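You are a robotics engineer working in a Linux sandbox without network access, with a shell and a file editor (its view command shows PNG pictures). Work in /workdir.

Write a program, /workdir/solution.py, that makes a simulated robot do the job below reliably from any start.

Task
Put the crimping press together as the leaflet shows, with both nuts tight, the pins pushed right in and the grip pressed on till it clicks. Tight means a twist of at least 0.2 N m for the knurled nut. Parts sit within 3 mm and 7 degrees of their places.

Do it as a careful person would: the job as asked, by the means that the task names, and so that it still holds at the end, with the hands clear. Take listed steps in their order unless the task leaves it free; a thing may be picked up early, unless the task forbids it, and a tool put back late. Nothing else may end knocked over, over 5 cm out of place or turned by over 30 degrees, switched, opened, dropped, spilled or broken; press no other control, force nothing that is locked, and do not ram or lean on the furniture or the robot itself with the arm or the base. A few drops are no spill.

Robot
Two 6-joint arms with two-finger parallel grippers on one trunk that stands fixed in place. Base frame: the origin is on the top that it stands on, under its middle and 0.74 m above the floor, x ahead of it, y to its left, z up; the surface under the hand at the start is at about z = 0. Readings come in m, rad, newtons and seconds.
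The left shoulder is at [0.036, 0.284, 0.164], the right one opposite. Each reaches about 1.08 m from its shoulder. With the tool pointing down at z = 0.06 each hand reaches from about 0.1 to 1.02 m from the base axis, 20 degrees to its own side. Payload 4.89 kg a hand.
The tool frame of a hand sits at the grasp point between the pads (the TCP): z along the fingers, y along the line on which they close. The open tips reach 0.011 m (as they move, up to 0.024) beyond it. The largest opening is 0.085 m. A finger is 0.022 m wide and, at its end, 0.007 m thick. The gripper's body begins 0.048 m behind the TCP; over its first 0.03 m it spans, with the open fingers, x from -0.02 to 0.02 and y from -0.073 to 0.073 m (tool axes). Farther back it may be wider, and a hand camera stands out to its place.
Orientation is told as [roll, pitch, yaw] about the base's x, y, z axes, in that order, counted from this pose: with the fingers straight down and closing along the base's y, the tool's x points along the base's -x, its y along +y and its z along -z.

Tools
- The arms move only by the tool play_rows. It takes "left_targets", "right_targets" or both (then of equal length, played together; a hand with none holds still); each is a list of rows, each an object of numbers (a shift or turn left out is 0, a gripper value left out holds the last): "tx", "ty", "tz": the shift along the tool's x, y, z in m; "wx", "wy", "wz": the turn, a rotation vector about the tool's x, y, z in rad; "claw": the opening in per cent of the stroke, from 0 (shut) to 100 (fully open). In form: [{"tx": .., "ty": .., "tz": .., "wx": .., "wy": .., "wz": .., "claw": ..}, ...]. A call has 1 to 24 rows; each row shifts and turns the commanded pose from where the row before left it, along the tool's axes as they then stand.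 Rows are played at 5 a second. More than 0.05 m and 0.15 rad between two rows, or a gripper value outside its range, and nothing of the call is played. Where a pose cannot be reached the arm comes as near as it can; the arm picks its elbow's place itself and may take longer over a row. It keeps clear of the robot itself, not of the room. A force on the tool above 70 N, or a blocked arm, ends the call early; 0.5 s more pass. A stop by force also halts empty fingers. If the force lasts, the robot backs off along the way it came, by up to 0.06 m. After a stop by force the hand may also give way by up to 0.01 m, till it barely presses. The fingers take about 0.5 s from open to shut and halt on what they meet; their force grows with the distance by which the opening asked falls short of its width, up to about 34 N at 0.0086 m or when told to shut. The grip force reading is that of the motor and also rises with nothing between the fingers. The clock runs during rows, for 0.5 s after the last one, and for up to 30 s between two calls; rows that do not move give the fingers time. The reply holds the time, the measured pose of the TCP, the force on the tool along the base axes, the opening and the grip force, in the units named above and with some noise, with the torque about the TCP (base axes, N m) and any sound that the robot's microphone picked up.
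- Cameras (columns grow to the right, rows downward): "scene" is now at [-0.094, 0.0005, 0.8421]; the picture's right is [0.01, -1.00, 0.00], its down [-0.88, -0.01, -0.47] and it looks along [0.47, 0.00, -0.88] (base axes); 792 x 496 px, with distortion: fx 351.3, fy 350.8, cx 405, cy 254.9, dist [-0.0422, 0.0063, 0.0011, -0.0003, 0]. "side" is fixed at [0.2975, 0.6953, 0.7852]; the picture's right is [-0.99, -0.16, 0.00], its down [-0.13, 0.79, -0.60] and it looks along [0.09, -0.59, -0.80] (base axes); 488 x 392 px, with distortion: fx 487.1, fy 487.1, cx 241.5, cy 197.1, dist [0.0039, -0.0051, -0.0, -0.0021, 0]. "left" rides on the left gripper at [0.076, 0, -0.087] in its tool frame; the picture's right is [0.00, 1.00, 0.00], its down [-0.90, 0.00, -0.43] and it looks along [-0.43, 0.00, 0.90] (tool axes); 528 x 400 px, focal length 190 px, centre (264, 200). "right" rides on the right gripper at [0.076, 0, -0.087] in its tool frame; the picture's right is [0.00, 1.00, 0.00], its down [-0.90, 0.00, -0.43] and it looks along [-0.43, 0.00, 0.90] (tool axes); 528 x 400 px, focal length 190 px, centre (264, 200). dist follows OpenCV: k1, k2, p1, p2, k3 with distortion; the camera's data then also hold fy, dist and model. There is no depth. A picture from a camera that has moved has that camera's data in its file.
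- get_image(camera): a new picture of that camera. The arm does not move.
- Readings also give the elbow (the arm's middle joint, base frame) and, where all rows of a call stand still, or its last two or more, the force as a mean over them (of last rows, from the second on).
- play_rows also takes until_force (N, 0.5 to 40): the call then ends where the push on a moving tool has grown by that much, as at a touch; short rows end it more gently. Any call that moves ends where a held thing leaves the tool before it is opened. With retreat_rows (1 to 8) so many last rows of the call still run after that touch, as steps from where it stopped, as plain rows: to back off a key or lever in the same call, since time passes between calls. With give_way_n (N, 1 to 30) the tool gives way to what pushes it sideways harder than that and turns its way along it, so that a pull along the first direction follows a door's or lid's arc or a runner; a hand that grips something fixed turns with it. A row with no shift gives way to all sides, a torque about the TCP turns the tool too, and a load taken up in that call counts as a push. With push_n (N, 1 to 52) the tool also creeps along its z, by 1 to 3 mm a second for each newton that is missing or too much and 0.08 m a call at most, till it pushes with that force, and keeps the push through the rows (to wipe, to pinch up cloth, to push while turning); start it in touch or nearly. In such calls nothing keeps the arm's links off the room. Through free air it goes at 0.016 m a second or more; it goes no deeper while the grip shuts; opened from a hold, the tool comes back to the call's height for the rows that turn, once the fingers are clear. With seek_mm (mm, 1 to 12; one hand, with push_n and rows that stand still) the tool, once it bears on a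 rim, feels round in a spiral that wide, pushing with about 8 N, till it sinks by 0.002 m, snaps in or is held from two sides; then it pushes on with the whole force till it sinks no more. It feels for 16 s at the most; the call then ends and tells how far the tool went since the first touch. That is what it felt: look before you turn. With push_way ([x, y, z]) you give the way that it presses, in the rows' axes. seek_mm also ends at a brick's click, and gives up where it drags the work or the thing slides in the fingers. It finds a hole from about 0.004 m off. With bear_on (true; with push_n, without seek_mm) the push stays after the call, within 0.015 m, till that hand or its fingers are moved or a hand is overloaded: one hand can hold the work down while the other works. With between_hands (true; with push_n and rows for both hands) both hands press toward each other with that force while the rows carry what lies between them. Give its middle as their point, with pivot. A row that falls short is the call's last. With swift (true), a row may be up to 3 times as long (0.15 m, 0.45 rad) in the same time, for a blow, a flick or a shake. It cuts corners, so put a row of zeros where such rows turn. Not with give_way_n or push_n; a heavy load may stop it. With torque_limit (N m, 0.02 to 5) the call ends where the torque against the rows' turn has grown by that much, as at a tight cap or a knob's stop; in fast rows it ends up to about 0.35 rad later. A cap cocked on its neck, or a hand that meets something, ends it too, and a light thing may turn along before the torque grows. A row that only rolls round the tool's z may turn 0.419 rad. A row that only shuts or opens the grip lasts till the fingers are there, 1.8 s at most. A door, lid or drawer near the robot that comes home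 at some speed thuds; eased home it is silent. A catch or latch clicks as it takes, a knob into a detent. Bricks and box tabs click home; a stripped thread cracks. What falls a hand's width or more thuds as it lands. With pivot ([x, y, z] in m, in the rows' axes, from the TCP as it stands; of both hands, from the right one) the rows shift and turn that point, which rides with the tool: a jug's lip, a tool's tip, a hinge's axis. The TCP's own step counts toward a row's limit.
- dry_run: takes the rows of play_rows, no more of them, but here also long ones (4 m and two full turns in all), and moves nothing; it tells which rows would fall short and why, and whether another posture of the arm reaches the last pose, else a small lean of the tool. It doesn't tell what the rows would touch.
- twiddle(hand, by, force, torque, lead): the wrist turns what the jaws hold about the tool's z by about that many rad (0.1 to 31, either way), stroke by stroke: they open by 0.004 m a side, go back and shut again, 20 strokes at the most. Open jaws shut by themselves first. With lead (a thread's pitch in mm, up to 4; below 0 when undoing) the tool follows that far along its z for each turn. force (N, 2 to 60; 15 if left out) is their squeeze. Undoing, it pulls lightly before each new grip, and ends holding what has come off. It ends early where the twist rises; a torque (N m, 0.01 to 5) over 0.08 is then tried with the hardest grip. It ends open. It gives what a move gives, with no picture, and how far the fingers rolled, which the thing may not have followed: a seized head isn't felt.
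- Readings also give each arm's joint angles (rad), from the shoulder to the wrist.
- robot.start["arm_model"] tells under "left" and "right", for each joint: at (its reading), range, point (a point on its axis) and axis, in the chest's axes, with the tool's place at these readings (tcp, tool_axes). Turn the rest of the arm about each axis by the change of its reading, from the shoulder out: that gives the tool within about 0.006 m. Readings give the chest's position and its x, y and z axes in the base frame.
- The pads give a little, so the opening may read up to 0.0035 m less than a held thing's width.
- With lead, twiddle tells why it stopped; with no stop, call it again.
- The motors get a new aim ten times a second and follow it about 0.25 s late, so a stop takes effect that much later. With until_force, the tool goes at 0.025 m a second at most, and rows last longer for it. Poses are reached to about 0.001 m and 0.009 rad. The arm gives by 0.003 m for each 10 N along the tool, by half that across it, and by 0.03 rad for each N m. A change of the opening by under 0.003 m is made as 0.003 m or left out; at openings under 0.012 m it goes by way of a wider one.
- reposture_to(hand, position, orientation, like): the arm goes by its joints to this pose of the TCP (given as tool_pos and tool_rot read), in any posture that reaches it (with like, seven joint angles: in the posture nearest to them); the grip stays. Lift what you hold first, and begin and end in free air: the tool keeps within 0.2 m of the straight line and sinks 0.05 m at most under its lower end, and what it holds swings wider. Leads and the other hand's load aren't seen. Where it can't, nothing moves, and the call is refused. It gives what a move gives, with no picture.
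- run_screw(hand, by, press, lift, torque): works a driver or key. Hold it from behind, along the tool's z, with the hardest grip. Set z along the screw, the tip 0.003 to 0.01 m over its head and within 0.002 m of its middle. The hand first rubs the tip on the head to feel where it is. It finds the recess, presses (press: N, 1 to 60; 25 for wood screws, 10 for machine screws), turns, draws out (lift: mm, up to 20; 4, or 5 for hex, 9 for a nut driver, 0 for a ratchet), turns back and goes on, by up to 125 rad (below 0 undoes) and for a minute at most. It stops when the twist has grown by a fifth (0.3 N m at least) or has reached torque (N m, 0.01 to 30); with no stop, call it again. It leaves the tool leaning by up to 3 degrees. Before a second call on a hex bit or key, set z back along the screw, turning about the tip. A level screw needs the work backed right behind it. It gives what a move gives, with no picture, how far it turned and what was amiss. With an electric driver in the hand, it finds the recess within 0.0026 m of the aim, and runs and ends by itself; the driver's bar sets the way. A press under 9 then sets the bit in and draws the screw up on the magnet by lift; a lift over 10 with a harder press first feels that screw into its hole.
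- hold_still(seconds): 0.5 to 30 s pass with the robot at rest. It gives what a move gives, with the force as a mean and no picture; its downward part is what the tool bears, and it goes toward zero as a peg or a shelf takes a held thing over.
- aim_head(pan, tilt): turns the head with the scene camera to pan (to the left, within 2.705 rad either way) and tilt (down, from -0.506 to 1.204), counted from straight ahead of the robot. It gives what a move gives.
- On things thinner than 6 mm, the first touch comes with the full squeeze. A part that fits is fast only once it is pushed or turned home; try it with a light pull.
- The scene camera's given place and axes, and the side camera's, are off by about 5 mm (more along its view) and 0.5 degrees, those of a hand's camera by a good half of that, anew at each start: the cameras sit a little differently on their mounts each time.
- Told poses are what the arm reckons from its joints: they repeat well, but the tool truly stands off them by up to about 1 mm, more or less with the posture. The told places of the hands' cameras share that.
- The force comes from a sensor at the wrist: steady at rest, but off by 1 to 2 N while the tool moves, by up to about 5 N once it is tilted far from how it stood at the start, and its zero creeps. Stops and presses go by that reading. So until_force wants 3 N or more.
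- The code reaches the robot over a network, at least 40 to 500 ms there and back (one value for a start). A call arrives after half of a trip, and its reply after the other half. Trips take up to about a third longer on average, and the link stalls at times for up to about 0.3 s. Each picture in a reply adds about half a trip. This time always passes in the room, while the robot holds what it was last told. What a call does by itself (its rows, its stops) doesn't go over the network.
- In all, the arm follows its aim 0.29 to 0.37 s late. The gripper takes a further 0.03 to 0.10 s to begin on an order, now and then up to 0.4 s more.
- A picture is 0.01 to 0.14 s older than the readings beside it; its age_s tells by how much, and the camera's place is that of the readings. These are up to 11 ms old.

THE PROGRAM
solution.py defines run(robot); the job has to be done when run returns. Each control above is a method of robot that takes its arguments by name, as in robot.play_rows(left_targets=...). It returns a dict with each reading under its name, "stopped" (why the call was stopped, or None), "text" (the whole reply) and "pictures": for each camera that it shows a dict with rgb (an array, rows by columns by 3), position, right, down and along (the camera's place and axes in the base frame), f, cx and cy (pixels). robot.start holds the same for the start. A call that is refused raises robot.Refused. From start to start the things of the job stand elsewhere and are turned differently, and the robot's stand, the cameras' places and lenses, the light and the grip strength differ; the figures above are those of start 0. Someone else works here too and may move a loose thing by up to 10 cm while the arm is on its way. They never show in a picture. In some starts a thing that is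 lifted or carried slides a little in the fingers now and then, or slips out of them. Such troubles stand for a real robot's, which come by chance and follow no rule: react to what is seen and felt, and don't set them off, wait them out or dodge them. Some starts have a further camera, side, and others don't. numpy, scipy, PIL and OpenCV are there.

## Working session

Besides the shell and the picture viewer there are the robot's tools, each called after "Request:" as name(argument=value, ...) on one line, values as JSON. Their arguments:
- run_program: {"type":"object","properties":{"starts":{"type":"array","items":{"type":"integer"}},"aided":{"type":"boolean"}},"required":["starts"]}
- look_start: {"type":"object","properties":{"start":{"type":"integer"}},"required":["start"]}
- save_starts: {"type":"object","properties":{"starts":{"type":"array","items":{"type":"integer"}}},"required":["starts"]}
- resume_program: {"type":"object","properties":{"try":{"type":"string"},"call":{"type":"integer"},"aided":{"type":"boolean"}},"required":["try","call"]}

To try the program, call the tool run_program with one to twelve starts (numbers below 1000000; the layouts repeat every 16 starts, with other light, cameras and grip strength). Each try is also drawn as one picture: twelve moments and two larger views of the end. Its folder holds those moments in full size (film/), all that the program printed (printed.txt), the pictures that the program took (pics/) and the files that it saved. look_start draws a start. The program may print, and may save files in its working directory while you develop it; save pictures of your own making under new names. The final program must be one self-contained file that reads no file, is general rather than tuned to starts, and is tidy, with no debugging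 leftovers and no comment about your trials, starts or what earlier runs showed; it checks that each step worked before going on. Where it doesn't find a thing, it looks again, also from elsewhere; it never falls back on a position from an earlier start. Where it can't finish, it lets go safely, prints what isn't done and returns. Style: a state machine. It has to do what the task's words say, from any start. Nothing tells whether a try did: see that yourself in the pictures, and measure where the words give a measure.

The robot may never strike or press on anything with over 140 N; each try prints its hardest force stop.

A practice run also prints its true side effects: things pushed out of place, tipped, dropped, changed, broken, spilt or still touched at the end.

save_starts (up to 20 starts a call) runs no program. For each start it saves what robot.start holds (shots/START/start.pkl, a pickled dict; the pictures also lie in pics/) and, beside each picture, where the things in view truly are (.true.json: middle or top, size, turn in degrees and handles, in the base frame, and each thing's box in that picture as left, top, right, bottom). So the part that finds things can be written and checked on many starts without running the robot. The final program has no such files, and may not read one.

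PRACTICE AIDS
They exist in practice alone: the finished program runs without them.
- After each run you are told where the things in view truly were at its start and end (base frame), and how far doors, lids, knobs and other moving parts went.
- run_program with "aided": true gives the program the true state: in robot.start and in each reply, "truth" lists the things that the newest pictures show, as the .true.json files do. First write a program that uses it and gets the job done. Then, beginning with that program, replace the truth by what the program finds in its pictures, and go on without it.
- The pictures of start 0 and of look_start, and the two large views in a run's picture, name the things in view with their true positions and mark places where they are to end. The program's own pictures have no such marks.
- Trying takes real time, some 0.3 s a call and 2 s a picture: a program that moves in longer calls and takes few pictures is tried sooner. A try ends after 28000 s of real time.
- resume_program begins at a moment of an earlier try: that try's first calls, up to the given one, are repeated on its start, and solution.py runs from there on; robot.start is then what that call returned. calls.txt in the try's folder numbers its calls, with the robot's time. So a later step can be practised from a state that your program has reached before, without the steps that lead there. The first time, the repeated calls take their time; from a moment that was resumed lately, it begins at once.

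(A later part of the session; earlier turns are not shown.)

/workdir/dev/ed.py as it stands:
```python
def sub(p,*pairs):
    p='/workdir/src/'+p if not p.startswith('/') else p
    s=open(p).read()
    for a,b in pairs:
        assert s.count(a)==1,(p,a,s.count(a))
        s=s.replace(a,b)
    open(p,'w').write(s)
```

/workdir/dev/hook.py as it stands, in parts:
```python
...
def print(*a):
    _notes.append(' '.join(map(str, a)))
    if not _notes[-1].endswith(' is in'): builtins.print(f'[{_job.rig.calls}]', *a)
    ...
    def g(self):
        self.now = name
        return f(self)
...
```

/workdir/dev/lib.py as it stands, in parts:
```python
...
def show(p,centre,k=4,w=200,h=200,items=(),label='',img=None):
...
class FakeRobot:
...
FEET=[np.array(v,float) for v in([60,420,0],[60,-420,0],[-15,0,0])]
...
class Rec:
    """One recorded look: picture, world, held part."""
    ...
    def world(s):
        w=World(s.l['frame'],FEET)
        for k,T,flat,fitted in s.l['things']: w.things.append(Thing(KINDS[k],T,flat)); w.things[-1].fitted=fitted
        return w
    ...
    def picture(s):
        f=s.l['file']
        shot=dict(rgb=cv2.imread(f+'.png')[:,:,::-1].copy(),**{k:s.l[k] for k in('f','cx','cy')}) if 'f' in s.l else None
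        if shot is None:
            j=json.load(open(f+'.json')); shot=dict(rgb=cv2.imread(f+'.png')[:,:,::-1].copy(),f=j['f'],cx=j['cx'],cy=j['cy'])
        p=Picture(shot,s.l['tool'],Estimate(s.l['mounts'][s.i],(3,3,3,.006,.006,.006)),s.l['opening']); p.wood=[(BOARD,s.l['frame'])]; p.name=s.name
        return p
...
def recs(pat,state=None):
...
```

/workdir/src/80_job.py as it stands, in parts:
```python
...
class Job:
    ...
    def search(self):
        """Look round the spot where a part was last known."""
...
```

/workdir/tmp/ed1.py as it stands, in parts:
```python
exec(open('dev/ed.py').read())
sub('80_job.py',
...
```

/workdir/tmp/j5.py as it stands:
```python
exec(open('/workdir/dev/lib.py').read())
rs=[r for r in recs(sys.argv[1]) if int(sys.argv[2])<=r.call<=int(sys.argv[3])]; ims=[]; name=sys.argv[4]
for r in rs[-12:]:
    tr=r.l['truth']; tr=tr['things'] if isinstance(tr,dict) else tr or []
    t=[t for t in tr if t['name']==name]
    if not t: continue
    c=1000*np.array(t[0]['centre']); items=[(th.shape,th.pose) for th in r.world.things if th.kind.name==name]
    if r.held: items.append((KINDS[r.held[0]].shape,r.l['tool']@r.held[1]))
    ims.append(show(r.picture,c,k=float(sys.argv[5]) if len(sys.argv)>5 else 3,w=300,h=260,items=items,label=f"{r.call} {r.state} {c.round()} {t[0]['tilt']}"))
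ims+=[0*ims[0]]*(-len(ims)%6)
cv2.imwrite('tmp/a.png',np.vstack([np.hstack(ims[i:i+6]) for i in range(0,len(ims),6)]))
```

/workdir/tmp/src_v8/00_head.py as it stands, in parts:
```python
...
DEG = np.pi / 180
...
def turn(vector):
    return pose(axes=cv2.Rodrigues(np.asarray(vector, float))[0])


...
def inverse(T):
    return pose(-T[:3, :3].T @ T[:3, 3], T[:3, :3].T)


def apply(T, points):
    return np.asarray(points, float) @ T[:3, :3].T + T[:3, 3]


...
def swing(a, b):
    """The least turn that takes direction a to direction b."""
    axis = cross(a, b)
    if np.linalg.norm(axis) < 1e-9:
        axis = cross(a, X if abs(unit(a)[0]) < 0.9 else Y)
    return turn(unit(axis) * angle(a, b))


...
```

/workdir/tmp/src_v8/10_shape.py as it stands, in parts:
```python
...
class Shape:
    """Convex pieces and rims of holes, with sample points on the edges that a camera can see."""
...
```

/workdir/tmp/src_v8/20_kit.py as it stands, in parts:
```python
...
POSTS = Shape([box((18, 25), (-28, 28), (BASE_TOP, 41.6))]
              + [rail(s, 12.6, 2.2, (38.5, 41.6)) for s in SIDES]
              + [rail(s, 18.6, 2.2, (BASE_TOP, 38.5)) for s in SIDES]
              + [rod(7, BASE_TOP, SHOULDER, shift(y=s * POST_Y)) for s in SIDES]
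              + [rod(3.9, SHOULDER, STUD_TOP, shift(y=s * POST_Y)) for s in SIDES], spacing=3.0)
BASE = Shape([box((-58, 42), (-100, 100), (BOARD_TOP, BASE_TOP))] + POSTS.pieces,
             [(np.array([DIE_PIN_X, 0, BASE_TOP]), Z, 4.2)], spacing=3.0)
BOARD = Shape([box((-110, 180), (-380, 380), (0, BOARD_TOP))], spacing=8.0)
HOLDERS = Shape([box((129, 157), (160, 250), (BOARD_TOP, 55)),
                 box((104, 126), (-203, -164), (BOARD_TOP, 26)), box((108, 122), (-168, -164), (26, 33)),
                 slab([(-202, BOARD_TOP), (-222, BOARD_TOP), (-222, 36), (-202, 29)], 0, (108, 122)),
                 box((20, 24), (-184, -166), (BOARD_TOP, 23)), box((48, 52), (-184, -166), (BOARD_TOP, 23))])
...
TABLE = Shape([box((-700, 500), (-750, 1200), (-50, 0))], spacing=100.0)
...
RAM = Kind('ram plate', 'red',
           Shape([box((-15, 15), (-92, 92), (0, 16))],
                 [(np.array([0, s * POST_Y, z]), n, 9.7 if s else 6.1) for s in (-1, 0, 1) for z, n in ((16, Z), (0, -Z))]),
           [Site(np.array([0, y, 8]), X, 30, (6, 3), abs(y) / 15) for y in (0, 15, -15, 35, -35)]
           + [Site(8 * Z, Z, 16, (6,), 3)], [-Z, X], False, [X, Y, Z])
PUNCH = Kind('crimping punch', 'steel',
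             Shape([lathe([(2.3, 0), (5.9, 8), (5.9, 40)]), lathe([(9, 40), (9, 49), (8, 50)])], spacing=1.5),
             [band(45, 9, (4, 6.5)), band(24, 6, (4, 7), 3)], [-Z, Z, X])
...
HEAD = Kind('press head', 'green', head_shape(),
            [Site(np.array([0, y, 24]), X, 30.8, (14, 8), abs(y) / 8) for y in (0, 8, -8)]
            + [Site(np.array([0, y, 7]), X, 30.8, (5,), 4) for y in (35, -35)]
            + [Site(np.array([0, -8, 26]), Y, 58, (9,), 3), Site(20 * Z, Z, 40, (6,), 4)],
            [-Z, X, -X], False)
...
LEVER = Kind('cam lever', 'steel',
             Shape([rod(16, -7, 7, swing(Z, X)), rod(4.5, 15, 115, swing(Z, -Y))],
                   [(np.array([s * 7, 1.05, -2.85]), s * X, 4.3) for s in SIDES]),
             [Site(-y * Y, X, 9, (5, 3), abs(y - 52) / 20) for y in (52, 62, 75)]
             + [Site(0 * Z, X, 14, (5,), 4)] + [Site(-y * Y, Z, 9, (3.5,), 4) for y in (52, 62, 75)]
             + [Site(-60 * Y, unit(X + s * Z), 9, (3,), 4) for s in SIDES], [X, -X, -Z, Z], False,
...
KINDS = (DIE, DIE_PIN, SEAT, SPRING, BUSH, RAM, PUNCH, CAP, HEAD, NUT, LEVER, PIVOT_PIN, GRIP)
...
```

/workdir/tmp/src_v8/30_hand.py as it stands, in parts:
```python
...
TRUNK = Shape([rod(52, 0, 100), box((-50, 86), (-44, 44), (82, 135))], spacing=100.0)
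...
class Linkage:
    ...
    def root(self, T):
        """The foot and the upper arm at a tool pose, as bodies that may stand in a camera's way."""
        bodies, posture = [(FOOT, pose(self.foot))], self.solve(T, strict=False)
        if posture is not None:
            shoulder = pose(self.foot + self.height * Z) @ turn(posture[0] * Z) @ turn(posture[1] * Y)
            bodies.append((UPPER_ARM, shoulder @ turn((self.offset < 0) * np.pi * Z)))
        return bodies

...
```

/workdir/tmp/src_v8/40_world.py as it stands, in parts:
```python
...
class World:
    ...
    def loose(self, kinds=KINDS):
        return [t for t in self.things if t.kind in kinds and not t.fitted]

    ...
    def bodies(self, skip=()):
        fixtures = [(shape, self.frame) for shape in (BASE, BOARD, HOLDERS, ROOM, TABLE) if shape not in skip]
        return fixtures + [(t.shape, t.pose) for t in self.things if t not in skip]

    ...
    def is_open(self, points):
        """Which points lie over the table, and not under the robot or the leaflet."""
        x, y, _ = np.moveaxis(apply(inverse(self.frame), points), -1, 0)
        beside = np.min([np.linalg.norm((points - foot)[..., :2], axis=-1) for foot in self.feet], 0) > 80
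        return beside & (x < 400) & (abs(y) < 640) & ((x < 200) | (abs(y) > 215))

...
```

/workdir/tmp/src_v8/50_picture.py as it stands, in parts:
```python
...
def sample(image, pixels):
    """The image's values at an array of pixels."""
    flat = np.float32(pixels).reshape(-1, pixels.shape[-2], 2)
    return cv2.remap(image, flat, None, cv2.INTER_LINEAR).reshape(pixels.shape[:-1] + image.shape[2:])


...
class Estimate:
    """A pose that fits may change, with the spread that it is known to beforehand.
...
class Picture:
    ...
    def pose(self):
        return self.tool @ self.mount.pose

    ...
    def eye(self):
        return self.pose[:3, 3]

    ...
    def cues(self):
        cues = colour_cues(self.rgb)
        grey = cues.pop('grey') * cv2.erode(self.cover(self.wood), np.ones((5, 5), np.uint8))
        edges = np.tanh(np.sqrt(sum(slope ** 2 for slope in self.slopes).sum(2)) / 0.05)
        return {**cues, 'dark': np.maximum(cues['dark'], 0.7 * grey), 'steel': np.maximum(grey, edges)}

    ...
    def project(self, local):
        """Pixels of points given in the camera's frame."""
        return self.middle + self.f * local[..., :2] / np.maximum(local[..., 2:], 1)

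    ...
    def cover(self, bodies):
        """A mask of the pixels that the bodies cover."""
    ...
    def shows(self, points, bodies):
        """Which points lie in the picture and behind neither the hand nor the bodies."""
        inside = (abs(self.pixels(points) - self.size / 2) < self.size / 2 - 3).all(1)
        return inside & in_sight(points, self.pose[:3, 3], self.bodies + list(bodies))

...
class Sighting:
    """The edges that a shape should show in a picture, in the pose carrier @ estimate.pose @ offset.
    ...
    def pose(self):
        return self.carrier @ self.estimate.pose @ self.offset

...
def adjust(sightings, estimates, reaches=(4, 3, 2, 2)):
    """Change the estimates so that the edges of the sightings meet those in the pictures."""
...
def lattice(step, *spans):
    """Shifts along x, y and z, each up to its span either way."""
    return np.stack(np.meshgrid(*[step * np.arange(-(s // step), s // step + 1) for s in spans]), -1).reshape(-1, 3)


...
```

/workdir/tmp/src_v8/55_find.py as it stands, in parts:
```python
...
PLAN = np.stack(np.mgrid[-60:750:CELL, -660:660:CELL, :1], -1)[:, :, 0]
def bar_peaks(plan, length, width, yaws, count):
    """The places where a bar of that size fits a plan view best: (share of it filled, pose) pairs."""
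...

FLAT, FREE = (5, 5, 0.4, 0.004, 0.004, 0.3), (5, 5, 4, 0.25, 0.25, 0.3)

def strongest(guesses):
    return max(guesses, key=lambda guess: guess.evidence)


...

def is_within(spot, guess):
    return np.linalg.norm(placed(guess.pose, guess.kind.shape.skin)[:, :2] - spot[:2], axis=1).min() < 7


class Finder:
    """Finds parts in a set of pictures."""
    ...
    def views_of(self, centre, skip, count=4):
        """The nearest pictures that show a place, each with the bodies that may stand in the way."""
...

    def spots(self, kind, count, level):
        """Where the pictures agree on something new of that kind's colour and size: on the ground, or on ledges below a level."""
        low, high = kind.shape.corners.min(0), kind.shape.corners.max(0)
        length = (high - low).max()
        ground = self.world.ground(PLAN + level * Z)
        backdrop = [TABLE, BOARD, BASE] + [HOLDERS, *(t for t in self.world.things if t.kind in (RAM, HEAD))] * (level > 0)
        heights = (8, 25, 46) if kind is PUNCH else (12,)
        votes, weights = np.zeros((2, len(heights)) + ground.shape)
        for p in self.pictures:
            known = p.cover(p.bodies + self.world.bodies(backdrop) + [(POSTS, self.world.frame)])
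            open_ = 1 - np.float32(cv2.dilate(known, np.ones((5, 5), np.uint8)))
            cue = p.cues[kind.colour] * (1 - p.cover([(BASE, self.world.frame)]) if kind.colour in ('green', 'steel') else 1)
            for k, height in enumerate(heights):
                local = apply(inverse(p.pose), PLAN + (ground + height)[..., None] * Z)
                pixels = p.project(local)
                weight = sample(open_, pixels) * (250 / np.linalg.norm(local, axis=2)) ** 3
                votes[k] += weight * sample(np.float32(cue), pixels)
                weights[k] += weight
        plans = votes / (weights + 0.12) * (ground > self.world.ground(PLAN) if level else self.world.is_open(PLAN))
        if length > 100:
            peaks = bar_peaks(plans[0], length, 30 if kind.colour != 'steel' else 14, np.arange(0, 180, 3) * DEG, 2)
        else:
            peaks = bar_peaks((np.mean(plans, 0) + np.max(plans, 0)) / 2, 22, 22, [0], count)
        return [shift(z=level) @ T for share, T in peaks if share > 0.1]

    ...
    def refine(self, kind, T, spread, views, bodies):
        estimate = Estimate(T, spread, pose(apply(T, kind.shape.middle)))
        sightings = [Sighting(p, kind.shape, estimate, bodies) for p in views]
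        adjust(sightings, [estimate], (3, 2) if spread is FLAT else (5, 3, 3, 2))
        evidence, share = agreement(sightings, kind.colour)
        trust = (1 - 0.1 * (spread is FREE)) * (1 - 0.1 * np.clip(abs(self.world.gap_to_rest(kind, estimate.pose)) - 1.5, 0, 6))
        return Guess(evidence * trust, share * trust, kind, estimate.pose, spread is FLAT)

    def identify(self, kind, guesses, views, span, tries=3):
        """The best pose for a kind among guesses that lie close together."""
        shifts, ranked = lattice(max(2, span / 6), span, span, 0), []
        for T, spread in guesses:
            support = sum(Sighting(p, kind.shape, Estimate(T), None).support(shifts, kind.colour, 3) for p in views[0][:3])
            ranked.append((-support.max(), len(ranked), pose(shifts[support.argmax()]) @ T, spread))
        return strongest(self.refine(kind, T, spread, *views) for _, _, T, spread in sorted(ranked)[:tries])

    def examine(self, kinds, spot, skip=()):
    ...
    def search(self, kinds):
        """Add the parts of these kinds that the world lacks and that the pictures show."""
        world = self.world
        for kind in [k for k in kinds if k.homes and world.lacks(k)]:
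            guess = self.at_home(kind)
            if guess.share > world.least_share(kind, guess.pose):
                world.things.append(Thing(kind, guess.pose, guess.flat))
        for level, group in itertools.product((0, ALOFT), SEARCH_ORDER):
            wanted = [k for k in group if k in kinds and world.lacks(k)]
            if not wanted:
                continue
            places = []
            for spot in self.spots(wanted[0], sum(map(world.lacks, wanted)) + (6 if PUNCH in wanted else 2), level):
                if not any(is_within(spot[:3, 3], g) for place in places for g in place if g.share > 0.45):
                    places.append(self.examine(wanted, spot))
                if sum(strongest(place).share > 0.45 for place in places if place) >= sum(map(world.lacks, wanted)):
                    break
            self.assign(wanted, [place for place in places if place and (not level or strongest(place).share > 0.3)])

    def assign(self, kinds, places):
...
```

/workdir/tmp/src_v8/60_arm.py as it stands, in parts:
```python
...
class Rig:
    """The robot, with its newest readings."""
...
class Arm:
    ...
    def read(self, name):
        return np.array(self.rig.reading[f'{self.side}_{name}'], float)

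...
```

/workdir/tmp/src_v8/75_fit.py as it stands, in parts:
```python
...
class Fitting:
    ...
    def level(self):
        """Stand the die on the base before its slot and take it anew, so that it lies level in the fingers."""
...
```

```bash
cd /workdir && export OMP_NUM_THREADS=1 && python3 tmp/j5.py 029_start133 62 76 "cam lever" 1.8 && cp tmp/a.png tmp/b1.png && python3 tmp/j5.py 029_start138 59 75 "cam lever" 1.8 && cp tmp/a.png tmp/b2.png && python3 tmp/j5.py 029_start130 105 130 "cam lever" 1.5 && python3 -c "
import cv2,numpy as np
cv2.imwrite('tmp/a.png',np.vstack([cv2.imread(f)[:260] for f in ('tmp/b1.png','tmp/b2.png')]+[cv2.imread('tmp/a.png')[:520]]))"; cut -c1-160 runs/029_start133/notes.txt | grep -A8 "slipped" | head -24
```

```text
ALIGN: the cam lever slipped from the fingers
  [70 152s] search [320.64 -11.61 207.26] lacks []
  [70 152s] == cam lever  left cost 11.1 hold 5.4 lean 9->5 short 3 [-28. 174.   6.]
  [76 178s] refit 2 -162 -0.2 [-2.1   8.85  1.05] 1.6 False
the cam lever is not where it was
  [83 202s] search [-27.52 174.05   6.18] lacks []
there is no way to take the cam lever as it seems to lie
  [91 232s] search [206.63 190.65   6.23] lacks ['cam lever']
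  [125 294s] survey [320.14  35.28   0.17] lacks []
```

View /workdir/tmp/a.png

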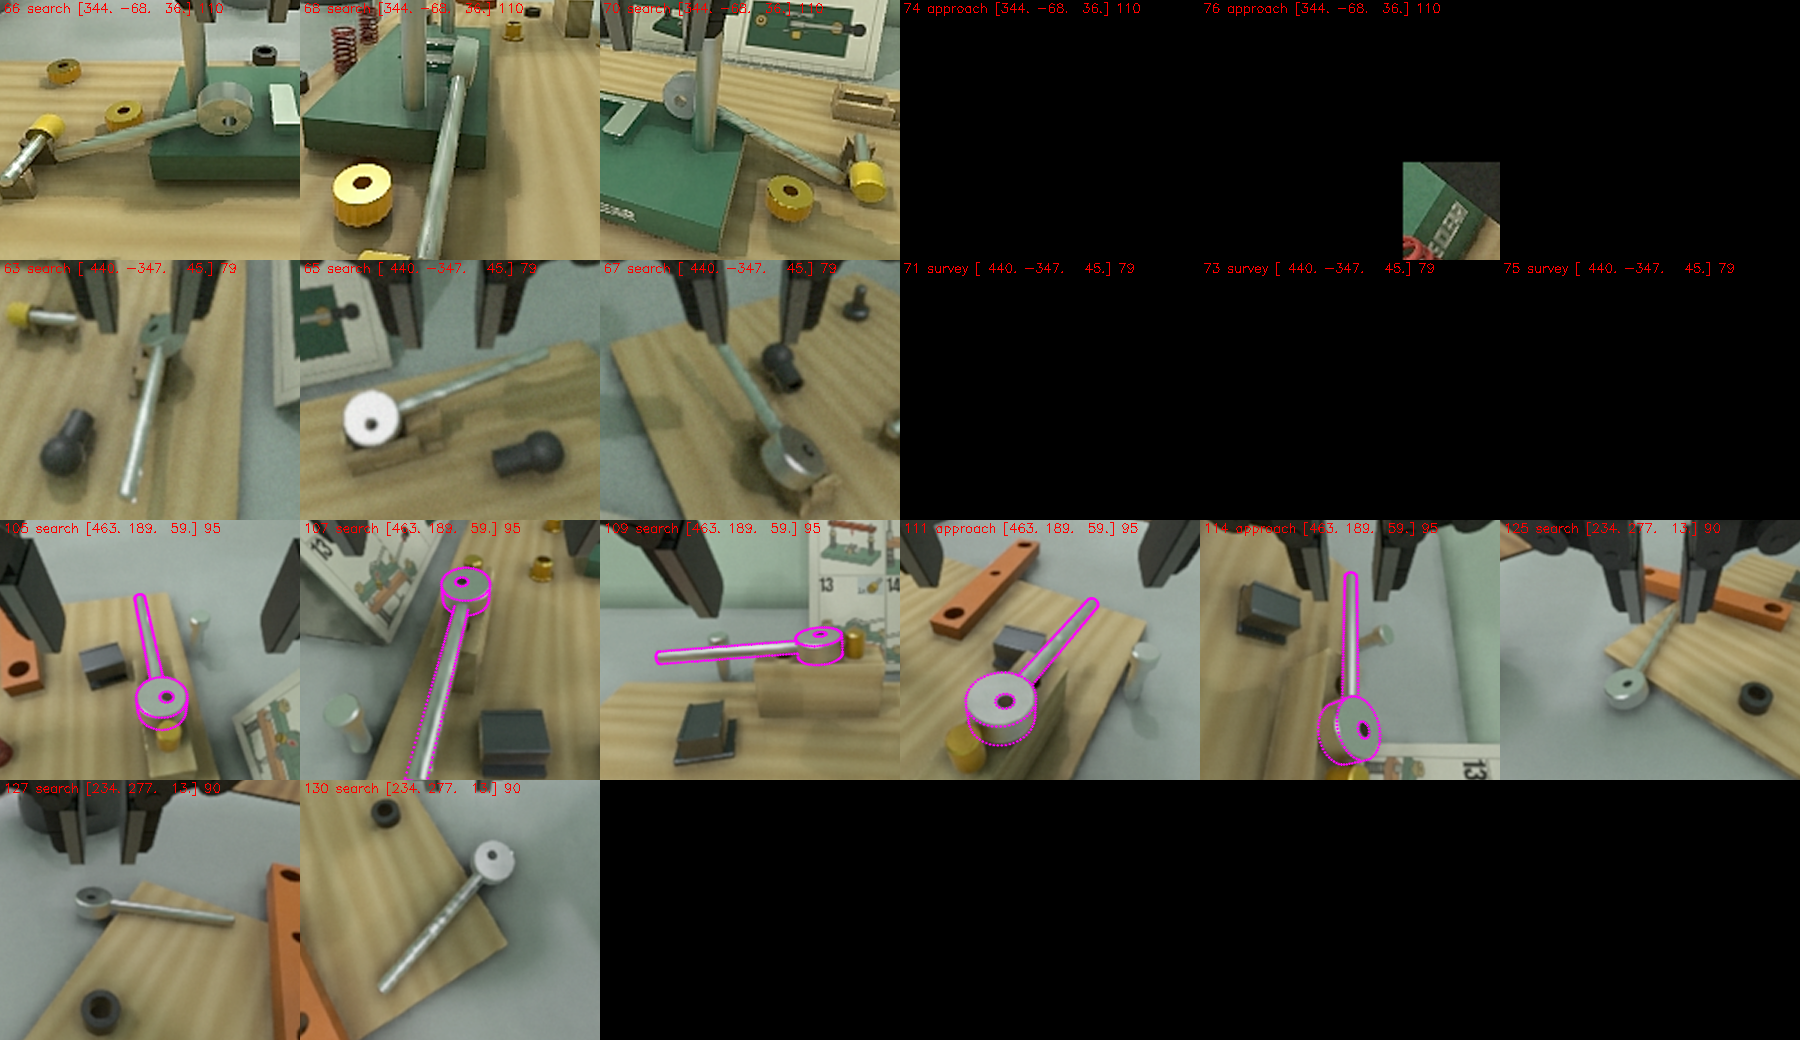

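```bash
cd /workdir && export OMP_NUM_THREADS=1 && cat > tmp/l1.py <<'EOF'
"""l1.py make name pats... | l1.py test name [ids]: episodes in which a part is sought away from its start place"""
exec(open('/workdir/dev/lib.py').read())
ARMS=Rig(FakeRobot(8)).arms
def true_of(r,name):
    tr=r.l['truth']; tr=tr['things'] if isinstance(tr,dict) else tr or []
    return [t for t in tr if t['name']==name]
def make(name,pats):
    eps=[]
    for pat in pats:
        rs=recs(pat)
        for (d,state),grp in itertools.groupby(rs,lambda r:(r.d,r.state)):
            grp=list(grp)
            if state!='search' or grp[0].l['target'] is None or KINDS[grp[0].l['target']].name!=name: continue
            grp=grp[:3]; ts=[t for r in grp for t in true_of(r,name)]
            if not ts: continue
            c=1000*np.array(ts[-1]['centre'])
            if sum(r.picture.shows(c[None]+5*Z,[]).all() and np.linalg.norm(r.picture.eye-c)<380 for r in grp)<2: continue
            if any(e['d']==d and np.linalg.norm(e['c']-c)<3 for e in eps): continue
            eps.append(dict(d=d,ls=[r.l for r in grp],c=c,t=ts[-1])); print(len(eps)-1,os.path.basename(d),grp[0].call,apply(inverse(grp[0].l['frame']),c).round(),ts[-1]['tilt'],flush=True)
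    pickle.dump(eps,open(f'/workdir/tmp/eps_{name.split()[-1]}.pkl','wb'))
def load(e,name):
    rs=[Rec(e['d'],l) for l in e['ls']]; w=rs[0].world; w.feet=FEET[:2]
    w.things=[t for t in w.things if t.kind.name!=name or t.fitted]
    for r in rs: r.picture.bodies+=[(TRUNK,np.eye(4))]+[b for a,T in zip(ARMS,r.l['poses']) for b in a.linkage.root(T)]
    return w,[r.picture for r in rs]
if __name__=='__main__':
  name=sys.argv[2]
  if sys.argv[1]=='make': make(name,sys.argv[3:])
  else:
    eps=pickle.load(open(f'/workdir/tmp/eps_{name.split()[-1]}.pkl','rb')); kind=[k for k in KINDS if k.name==name][0]; ims=[]; ok=0
    ids=list(map(int,sys.argv[3:])) or range(len(eps))
    for i in ids:
        e=eps[i]; w,pics=load(e,name); f=Finder(w,pics); t=time.time(); log=[]
        def assign(kinds,places,orig=f.assign): log.extend(strongest(p) for p in places); orig(kinds,places)
        f.assign=assign; f.search([kind]); got=w.loose([kind])
        err=min([np.linalg.norm(g.centre-e['c']) for g in got],default=999); ok+=err<4.5
        print(i,os.path.basename(e['d']),apply(inverse(w.frame),e['c']).round(),e['t']['tilt'],'OK ' if err<4.5 else 'BAD',f'{err:.1f} {time.time()-t:.0f}s',[(round(np.linalg.norm(g.centre-e['c'])),round(g.evidence),round(float(g.share),2)) for g in log],flush=True)
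        p=min(pics,key=lambda p:np.linalg.norm(p.eye-e['c'])+500*(not p.shows(e['c'][None]+5*Z,[]).all()))
        ims.append(show(p,e['c'],1.4,200,170,[(g.shape,g.pose) for g in got],str(i)))
    print(ok,'of',len(ids)); ims+=[0*ims[0]]*(-len(ims)%8)
    cv2.imwrite('/workdir/tmp/a.png',np.vstack([np.hstack(ims[i:i+8]) for i in range(0,len(ims),8)]))
EOF
python3 tmp/l1.py make "cam lever" 022 023 024 025 026 029 >/dev/null && python3 tmp/l1.py test "cam lever"
```

```text
0 025_start128 [  77. -247.   15.] 91 BAD 21.5 4s [(21, 90, 0.09), (113, 21, 0.03)]
1 025_start129 [  86. -221.   20.] 96 OK  0.5 4s [(1, 329, 0.31), (48, 12, 0.01)]
2 025_start132 [  73. -151.   25.] 82 BAD 999.0 9s [(5, 171, 0.16), (32, -55, -0.06)]
3 025_start132 [-12. 229.  16.] 91 OK  1.7 4s [(2, 236, 0.25), (21, -19, -0.02)]
4 025_start132 [-30. 218.  16.] 91 OK  0.9 4s [(1, 235, 0.25), (14, 52, 0.06)]
5 025_start132 [ -70. -270.   15.] 91 OK  1.1 4s [(1, 253, 0.28), (17, 58, 0.06)]
6 025_start137 [  74. -231.   15.] 91 BAD 999.0 5s [(1, 250, 0.3), (190, 76, 0.14)]
7 025_start137 [ -8. 231.  15.] 91 OK  0.6 3s [(1, 301, 0.31), (30, 3, 0.0)]
8 025_start137 [ -71. -330.   15.] 91 OK  0.9 4s [(1, 236, 0.24), (62, -25, -0.03)]
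9 025_start137 [-12. 230.  15.] 91 OK  1.0 3s [(1, 295, 0.31), (31, -3, -0.0)]
10 025_start138 [ 166. -242.   15.] 91 OK  1.0 3s [(1, 208, 0.31), (48, -73, -0.07)]
11 029_start130 [  78. -241.   15.] 91 OK  0.8 4s [(1, 318, 0.35), (129, -7, -0.01)]
12 029_start130 [143. 254.  59.] 95 BAD 160.5 4s [(64, 8, 0.01), (160, 46, 0.06)]
13 029_start130 [-86. 342.  14.] 90 BAD 313.8 3s [(313, 12, 0.06), (314, 22, 0.08)]
14 029_start132 [ 114. -231.   47.] 70 OK  1.6 0s []
15 029_start133 [  24. -103.   36.] 110 BAD 444.4 3s [(182, 58, 0.14), (444, 46, 0.16)]
16 029_start137 [  50. -123.   29.] 85 BAD 9.3 3s [(98, 78, 0.17), (9, 106, 0.17)]
17 029_start138 [ 120. -232.   45.] 79 BAD 999.0 6s [(86, -41, -0.04), (94, 1, 0.0)]
10 of 18
```

View /workdir/tmp/a.png

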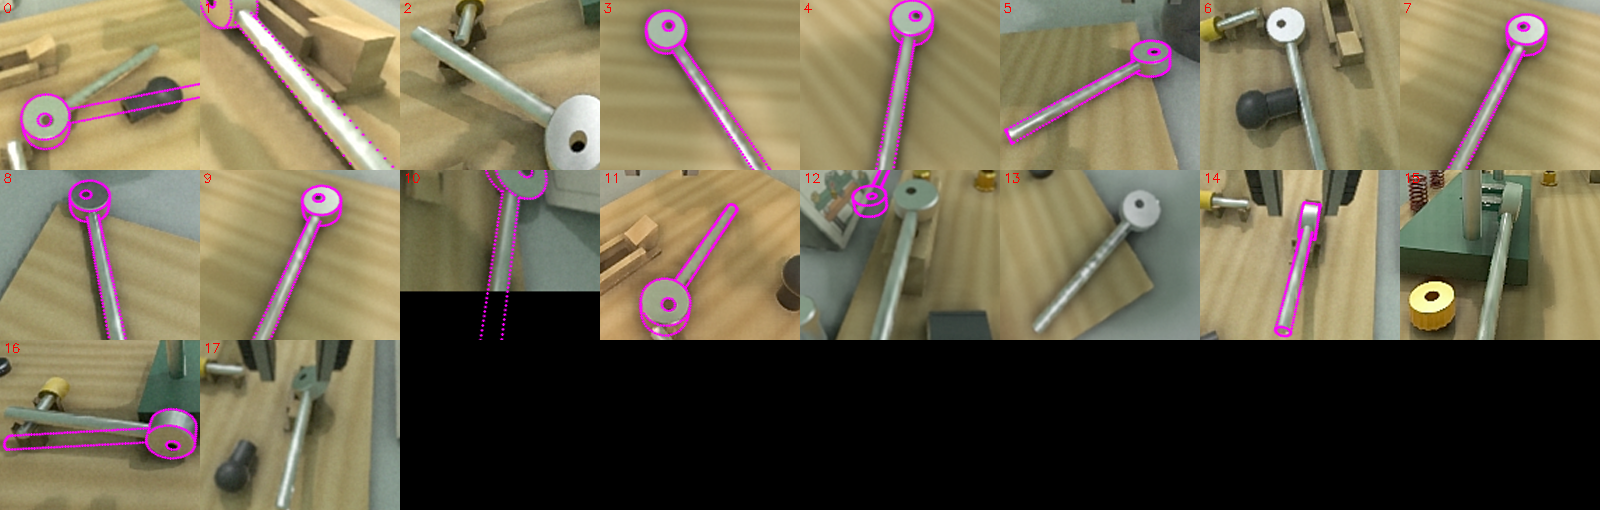

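```bash
cd /workdir && export OMP_NUM_THREADS=1 && python3 - <<'EOF'
exec(open('dev/ed.py').read())
sub('50_picture.py',("""        grey = cues.pop('grey') * cv2.erode(""","""        grey = cues['grey'] * cv2.erode("""),
("return {**cues, 'dark':","return {**cues, 'grey': grey, 'dark':"))
sub('55_find.py',
("""    def spots(self, kind, count, level):
        \"\"\"Where the pictures agree on something new of that kind's colour and size: on the ground, or on ledges below a level.\"\"\"
        low, high = kind.shape.corners.min(0), kind.shape.corners.max(0)
        length = (high - low).max()
        ground = self.world.ground(PLAN + level * Z)
        backdrop = [TABLE, BOARD, BASE] + [HOLDERS, *(t for t in self.world.things if t.kind in (RAM, HEAD))] * (level > 0)
        heights = (8, 25, 46) if kind is PUNCH else (12,)
        votes, weights = np.zeros((2, len(heights)) + ground.shape)
        for p in self.pictures:
            known = p.cover(p.bodies + self.world.bodies(backdrop) + [(POSTS, self.world.frame)])
            open_ = 1 - np.float32(cv2.dilate(known, np.ones((5, 5), np.uint8)))
            cue = p.cues[kind.colour] * (1 - p.cover([(BASE, self.world.frame)]) if kind.colour in ('green', 'steel') else 1)
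            for k, height in enumerate(heights):
                local = apply(inverse(p.pose), PLAN + (ground + height)[..., None] * Z)
                pixels = p.project(local)
                weight = sample(open_, pixels) * (250 / np.linalg.norm(local, axis=2)) ** 3
                votes[k] += weight * sample(np.float32(cue), pixels)
                weights[k] += weight
        plans = votes / (weights + 0.12) * (ground > self.world.ground(PLAN) if level else self.world.is_open(PLAN))
        if length > 100:
""","""    def plans(self, colour, levels, backdrop):
        \"\"\"For each map of heights, a plan view of where the pictures agree on that colour, in front of the backdrop.\"\"\"
        votes, weights = np.zeros((2, len(levels)) + PLAN.shape[:2])
        for p in self.pictures:
            known = p.cover(p.bodies + self.world.bodies([TABLE, BOARD, BASE, *backdrop]) + [(POSTS, self.world.frame)])
            open_ = 1 - np.float32(cv2.dilate(known, np.ones((5, 5), np.uint8)))
            cue = p.cues[colour] * (1 - p.cover([(BASE, self.world.frame)]) if colour in ('green', 'steel') else 1)
            for k, heights in enumerate(levels):
                local = apply(inverse(p.pose), PLAN + heights[..., None] * Z)
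                pixels = p.project(local)
                weight = sample(open_, pixels) * (250 / np.linalg.norm(local, axis=2)) ** 3
                votes[k] += weight * sample(np.float32(cue), pixels)
                weights[k] += weight
        return votes / (weights + 0.12)

    def spots(self, kind, count, level):
        \"\"\"Where the pictures agree on something new of that kind's colour and size: on the ground, or on ledges below a level.\"\"\"
        length = np.ptp(kind.shape.corners, axis=0).max()
        ground = self.world.ground(PLAN + level * Z)
        ledges = [HOLDERS, *(t for t in self.world.things if t.kind in (RAM, HEAD))] * (level > 0)
        plans = self.plans(kind.colour, [ground + height for height in ((8, 25, 46) if kind is PUNCH else (12,))], ledges)
        plans *= ground > self.world.ground(PLAN) if level else self.world.is_open(PLAN)
        if length > 100:
"""),
("""        shifts, ranked = lattice(max(2, span / 6), span, span, 0), []
        for T, spread in guesses:
            support = sum(Sighting(p, kind.shape, Estimate(T), None).support(shifts, kind.colour, 3) for p in views[0][:3])
            ranked.append((-support.max(), len(ranked), pose(shifts[support.argmax()]) @ T, spread))
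        return strongest(self.refine(kind, T, spread, *views) for _, _, T, spread in sorted(ranked)[:tries])
""","""        shifts = lattice(max(2, span / 6), span, span, 0)
        return strongest(self.refine(kind, T, spread, *views) for T, spread in ranked(kind.shape, kind.colour, guesses, views[0], shifts)[:tries])

    def levers(self):
        \"\"\"Guesses of the lever however it has fallen: first its disc is sought, then the way in which its rod points.\"\"\"
        ground = self.world.ground(PLAN)
        plans = self.plans('grey', [ground + height for height in (12, 24, 36, 52)], [HOLDERS])
        for share, spot in bar_peaks(plans.max(0), 24, 24, [0], 5):
            centre = spot[:3, 3] + (self.world.ground(spot[:3, 3]) + 28) * Z
            views = self.views_of(centre, [HOLDERS])[0], self.world.bodies([TABLE, BOARD])
            if share < 0.1 or len(views[0]) < 2:
                continue
            discs = [(pose(centre) @ swing(X, normal), FREE) for normal in HEMISPHERE]
            for T, _ in ranked(DISC, 'steel', discs, views[0], lattice(3, 12, 12, 27))[:2]:
                disc = Estimate(T, FREE)
                adjust([Sighting(p, DISC, disc, views[1]) for p in views[0]], [disc], (4, 3, 2))
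                rods = [(disc.pose @ turn(face * Z) @ turn(a * DEG * X), FREE) for face in (0, np.pi) for a in range(0, 360, 4)]
                yield self.identify(LEVER, rods, views, 2, 4)
"""),
("""def is_within(spot, guess):""","""def ranked(shape, colour, guesses, pictures, shifts):
    \"\"\"The guesses, (pose, spread) pairs, each with the shift that suits it best, in the order of their support.\"\"\"
    found = []
    for T, spread in guesses:
        support = sum(Sighting(p, shape, Estimate(T), None).support(shifts, colour, 3) for p in pictures[:3])
        found.append((-support.max(), len(found), pose(shifts[support.argmax()]) @ T, spread))
    return [entry[2:] for entry in sorted(found)]


def is_within(spot, guess):"""),
("""FLAT, FREE = (5""","""DISC = Shape(LEVER.shape.pieces[:1])
HEMISPHERE = [(turn(2.4 * k * Z) @ turn(np.arccos(1 - k / 40) * X))[:3, 2] for k in range(40)]
FLAT, FREE = (5"""),
("""                    break
            self.assign(""","""                    break
            if LEVER in wanted and not level:
                places += [[guess] for guess in self.levers()]
            self.assign("""))
EOF
python3 tmp/l1.py test "cam lever"
```

```text
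0 025_start128 [  77. -247.   15.] 91 BAD 999.0 18s [(21, 90, 0.09), (113, 21, 0.03), (63, -3, -0.01), (20, -7, -0.01), (1, 203, 0.26), (1, 205, 0.26), (35, 6, 0.01), (1, 205, 0.26), (77, -9, -0.01), (57, 0, -0.0)]
1 025_start129 [  86. -221.   20.] 96 OK  0.5 15s [(1, 329, 0.31), (48, 12, 0.01), (1, 303, 0.28), (1, 304, 0.28), (64, 7, 0.01), (45, 31, 0.05), (71, -3, -0.0), (70, -27, -0.02), (221, -18, -0.03), (230, -37, -0.07)]
2 025_start132 [  73. -151.   25.] 82 BAD 999.0 25s [(5, 171, 0.16), (32, -55, -0.06), (2, 216, 0.19), (1, 272, 0.25), (36, -27, -0.03), (33, 2, 0.0), (20, -12, -0.01), (79, -31, -0.02), (3, 207, 0.19), (32, 2, 0.0), (148, 14, 0.04), (166, -10, -0.02)]
3 025_start132 [-12. 229.  16.] 91 OK  1.7 12s [(2, 236, 0.25), (21, -19, -0.02), (2, 197, 0.21), (2, 217, 0.23), (30, -38, -0.04), (2, 161, 0.17), (13, -12, -0.01), (9, -3, -0.0)]
4 025_start132 [-30. 218.  16.] 91 OK  0.9 13s [(1, 235, 0.25), (14, 52, 0.06), (1, 204, 0.21), (2, 197, 0.21), (9, -4, -0.0), (16, -4, -0.0), (32, 27, 0.03), (37, -37, -0.05), (75, -14, -0.02), (112, 3, 0.0)]
5 025_start132 [ -70. -270.   15.] 91 OK  1.1 14s [(1, 253, 0.28), (17, 58, 0.06), (147, 6, 0.01), (146, -17, -0.02), (89, -3, -0.01), (40, -14, -0.02), (42, -14, -0.01), (58, -22, -0.02), (137, -75, -0.07), (151, -6, -0.01)]
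6 025_start137 [  74. -231.   15.] 91 BAD 999.0 15s [(1, 250, 0.3), (190, 76, 0.14), (1, 226, 0.27), (1, 226, 0.27), (62, -11, -0.02), (24, 39, 0.04), (46, 17, 0.04), (1, 226, 0.27), (60, -2, -0.01), (38, -3, -0.01)]
7 025_start137 [ -8. 231.  15.] 91 OK  0.6 16s [(1, 301, 0.31), (30, 3, 0.0), (1, 272, 0.28), (1, 272, 0.28), (11, -26, -0.03), (18, -33, -0.03), (73, -41, -0.06), (23, -32, -0.04), (35, -20, -0.03), (26, -25, -0.03), (36, -7, -0.01), (30, 3, 0.0)]
8 025_start137 [ -71. -330.   15.] 91 OK  0.9 8s [(1, 236, 0.24), (62, -25, -0.03), (17, -20, -0.03), (9, 9, 0.01), (1, 208, 0.21), (36, 20, 0.02)]
9 025_start137 [-12. 230.  15.] 91 OK  1.0 17s [(1, 295, 0.31), (31, -3, -0.0), (1, 266, 0.28), (1, 265, 0.28), (8, -22, -0.02), (22, -19, -0.02), (34, -18, -0.02), (25, -9, -0.01), (43, -16, -0.02), (4, -27, -0.03), (31, -12, -0.02), (51, -17, -0.03)]
10 025_start138 [ 166. -242.   15.] 91 OK  1.0 12s [(1, 208, 0.31), (48, -73, -0.07), (45, -18, -0.03), (45, -13, -0.02), (99, 54, 0.04), (98, 64, 0.05), (28, -2, -0.0), (26, 3, 0.01)]
11 029_start130 [  78. -241.   15.] 91 OK  0.8 8s [(1, 318, 0.35), (129, -7, -0.01), (1, 289, 0.32), (1, 289, 0.32)]
12 029_start130 [143. 254.  59.] 95 OK  1.0 18s [(64, 8, 0.01), (160, 46, 0.06), (1, 288, 0.27), (1, 288, 0.27), (40, 3, 0.0), (67, -2, -0.0), (15, -1, -0.0), (13, 18, 0.02), (65, 1, 0.0), (72, 8, 0.01), (1, 288, 0.27), (38, -15, -0.02)]
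13 029_start130 [-86. 342.  14.] 90 BAD 313.8 14s [(313, 12, 0.06), (314, 22, 0.08), (40, -31, -0.03), (45, -32, -0.04), (65, -17, -0.03), (22, -18, -0.02), (272, 2, 0.01), (282, 3, 0.02), (80, -18, -0.03), (21, -23, -0.03)]
14 029_start132 [ 114. -231.   47.] 70 OK  1.6 0s []
15 029_start133 [  24. -103.   36.] 110 OK  1.0 18s [(182, 58, 0.14), (444, 46, 0.16), (1, 300, 0.34), (10, 42, 0.04), (156, -28, -0.05), (161, -37, -0.05), (35, 25, 0.03), (62, 25, 0.02), (43, -13, -0.01), (104, 24, 0.07), (123, 18, 0.04), (117, 15, 0.04)]
16 029_start137 [  50. -123.   29.] 85 OK  1.0 18s [(98, 78, 0.17), (9, 106, 0.17), (15, 45, 0.09), (1, 179, 0.34), (157, 25, 0.05), (173, -4, -0.01), (16, 45, 0.06), (6, 42, 0.05), (133, -5, -0.01), (151, -9, -0.03), (159, 51, 0.08), (134, -8, -0.02)]
17 029_start138 [ 120. -232.   45.] 79 OK  3.1 16s [(86, -41, -0.04), (94, 1, 0.0), (3, 145, 0.24), (3, 72, 0.11), (3, 197, 0.23), (1, 183, 0.21), (40, -36, -0.04), (50, -4, -0.01), (41, -2, -0.0), (38, -33, -0.04), (3, 197, 0.23), (1, 183, 0.21)]
14 of 18
```

```bash
cd /workdir && ls && wc -l src/*
```

```text
dev
pics
runs
shots
solution.py
src
start0
tmp
   100 src/00_head.py
   116 src/10_shape.py
   123 src/20_kit.py
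    85 src/25_steps.py
   144 src/30_hand.py
   102 src/40_world.py
   237 src/50_picture.py
   262 src/55_find.py
   284 src/60_arm.py
   194 src/65_plan.py
   165 src/70_watch.py
   143 src/75_fit.py
   309 src/80_job.py
  2264 total
```

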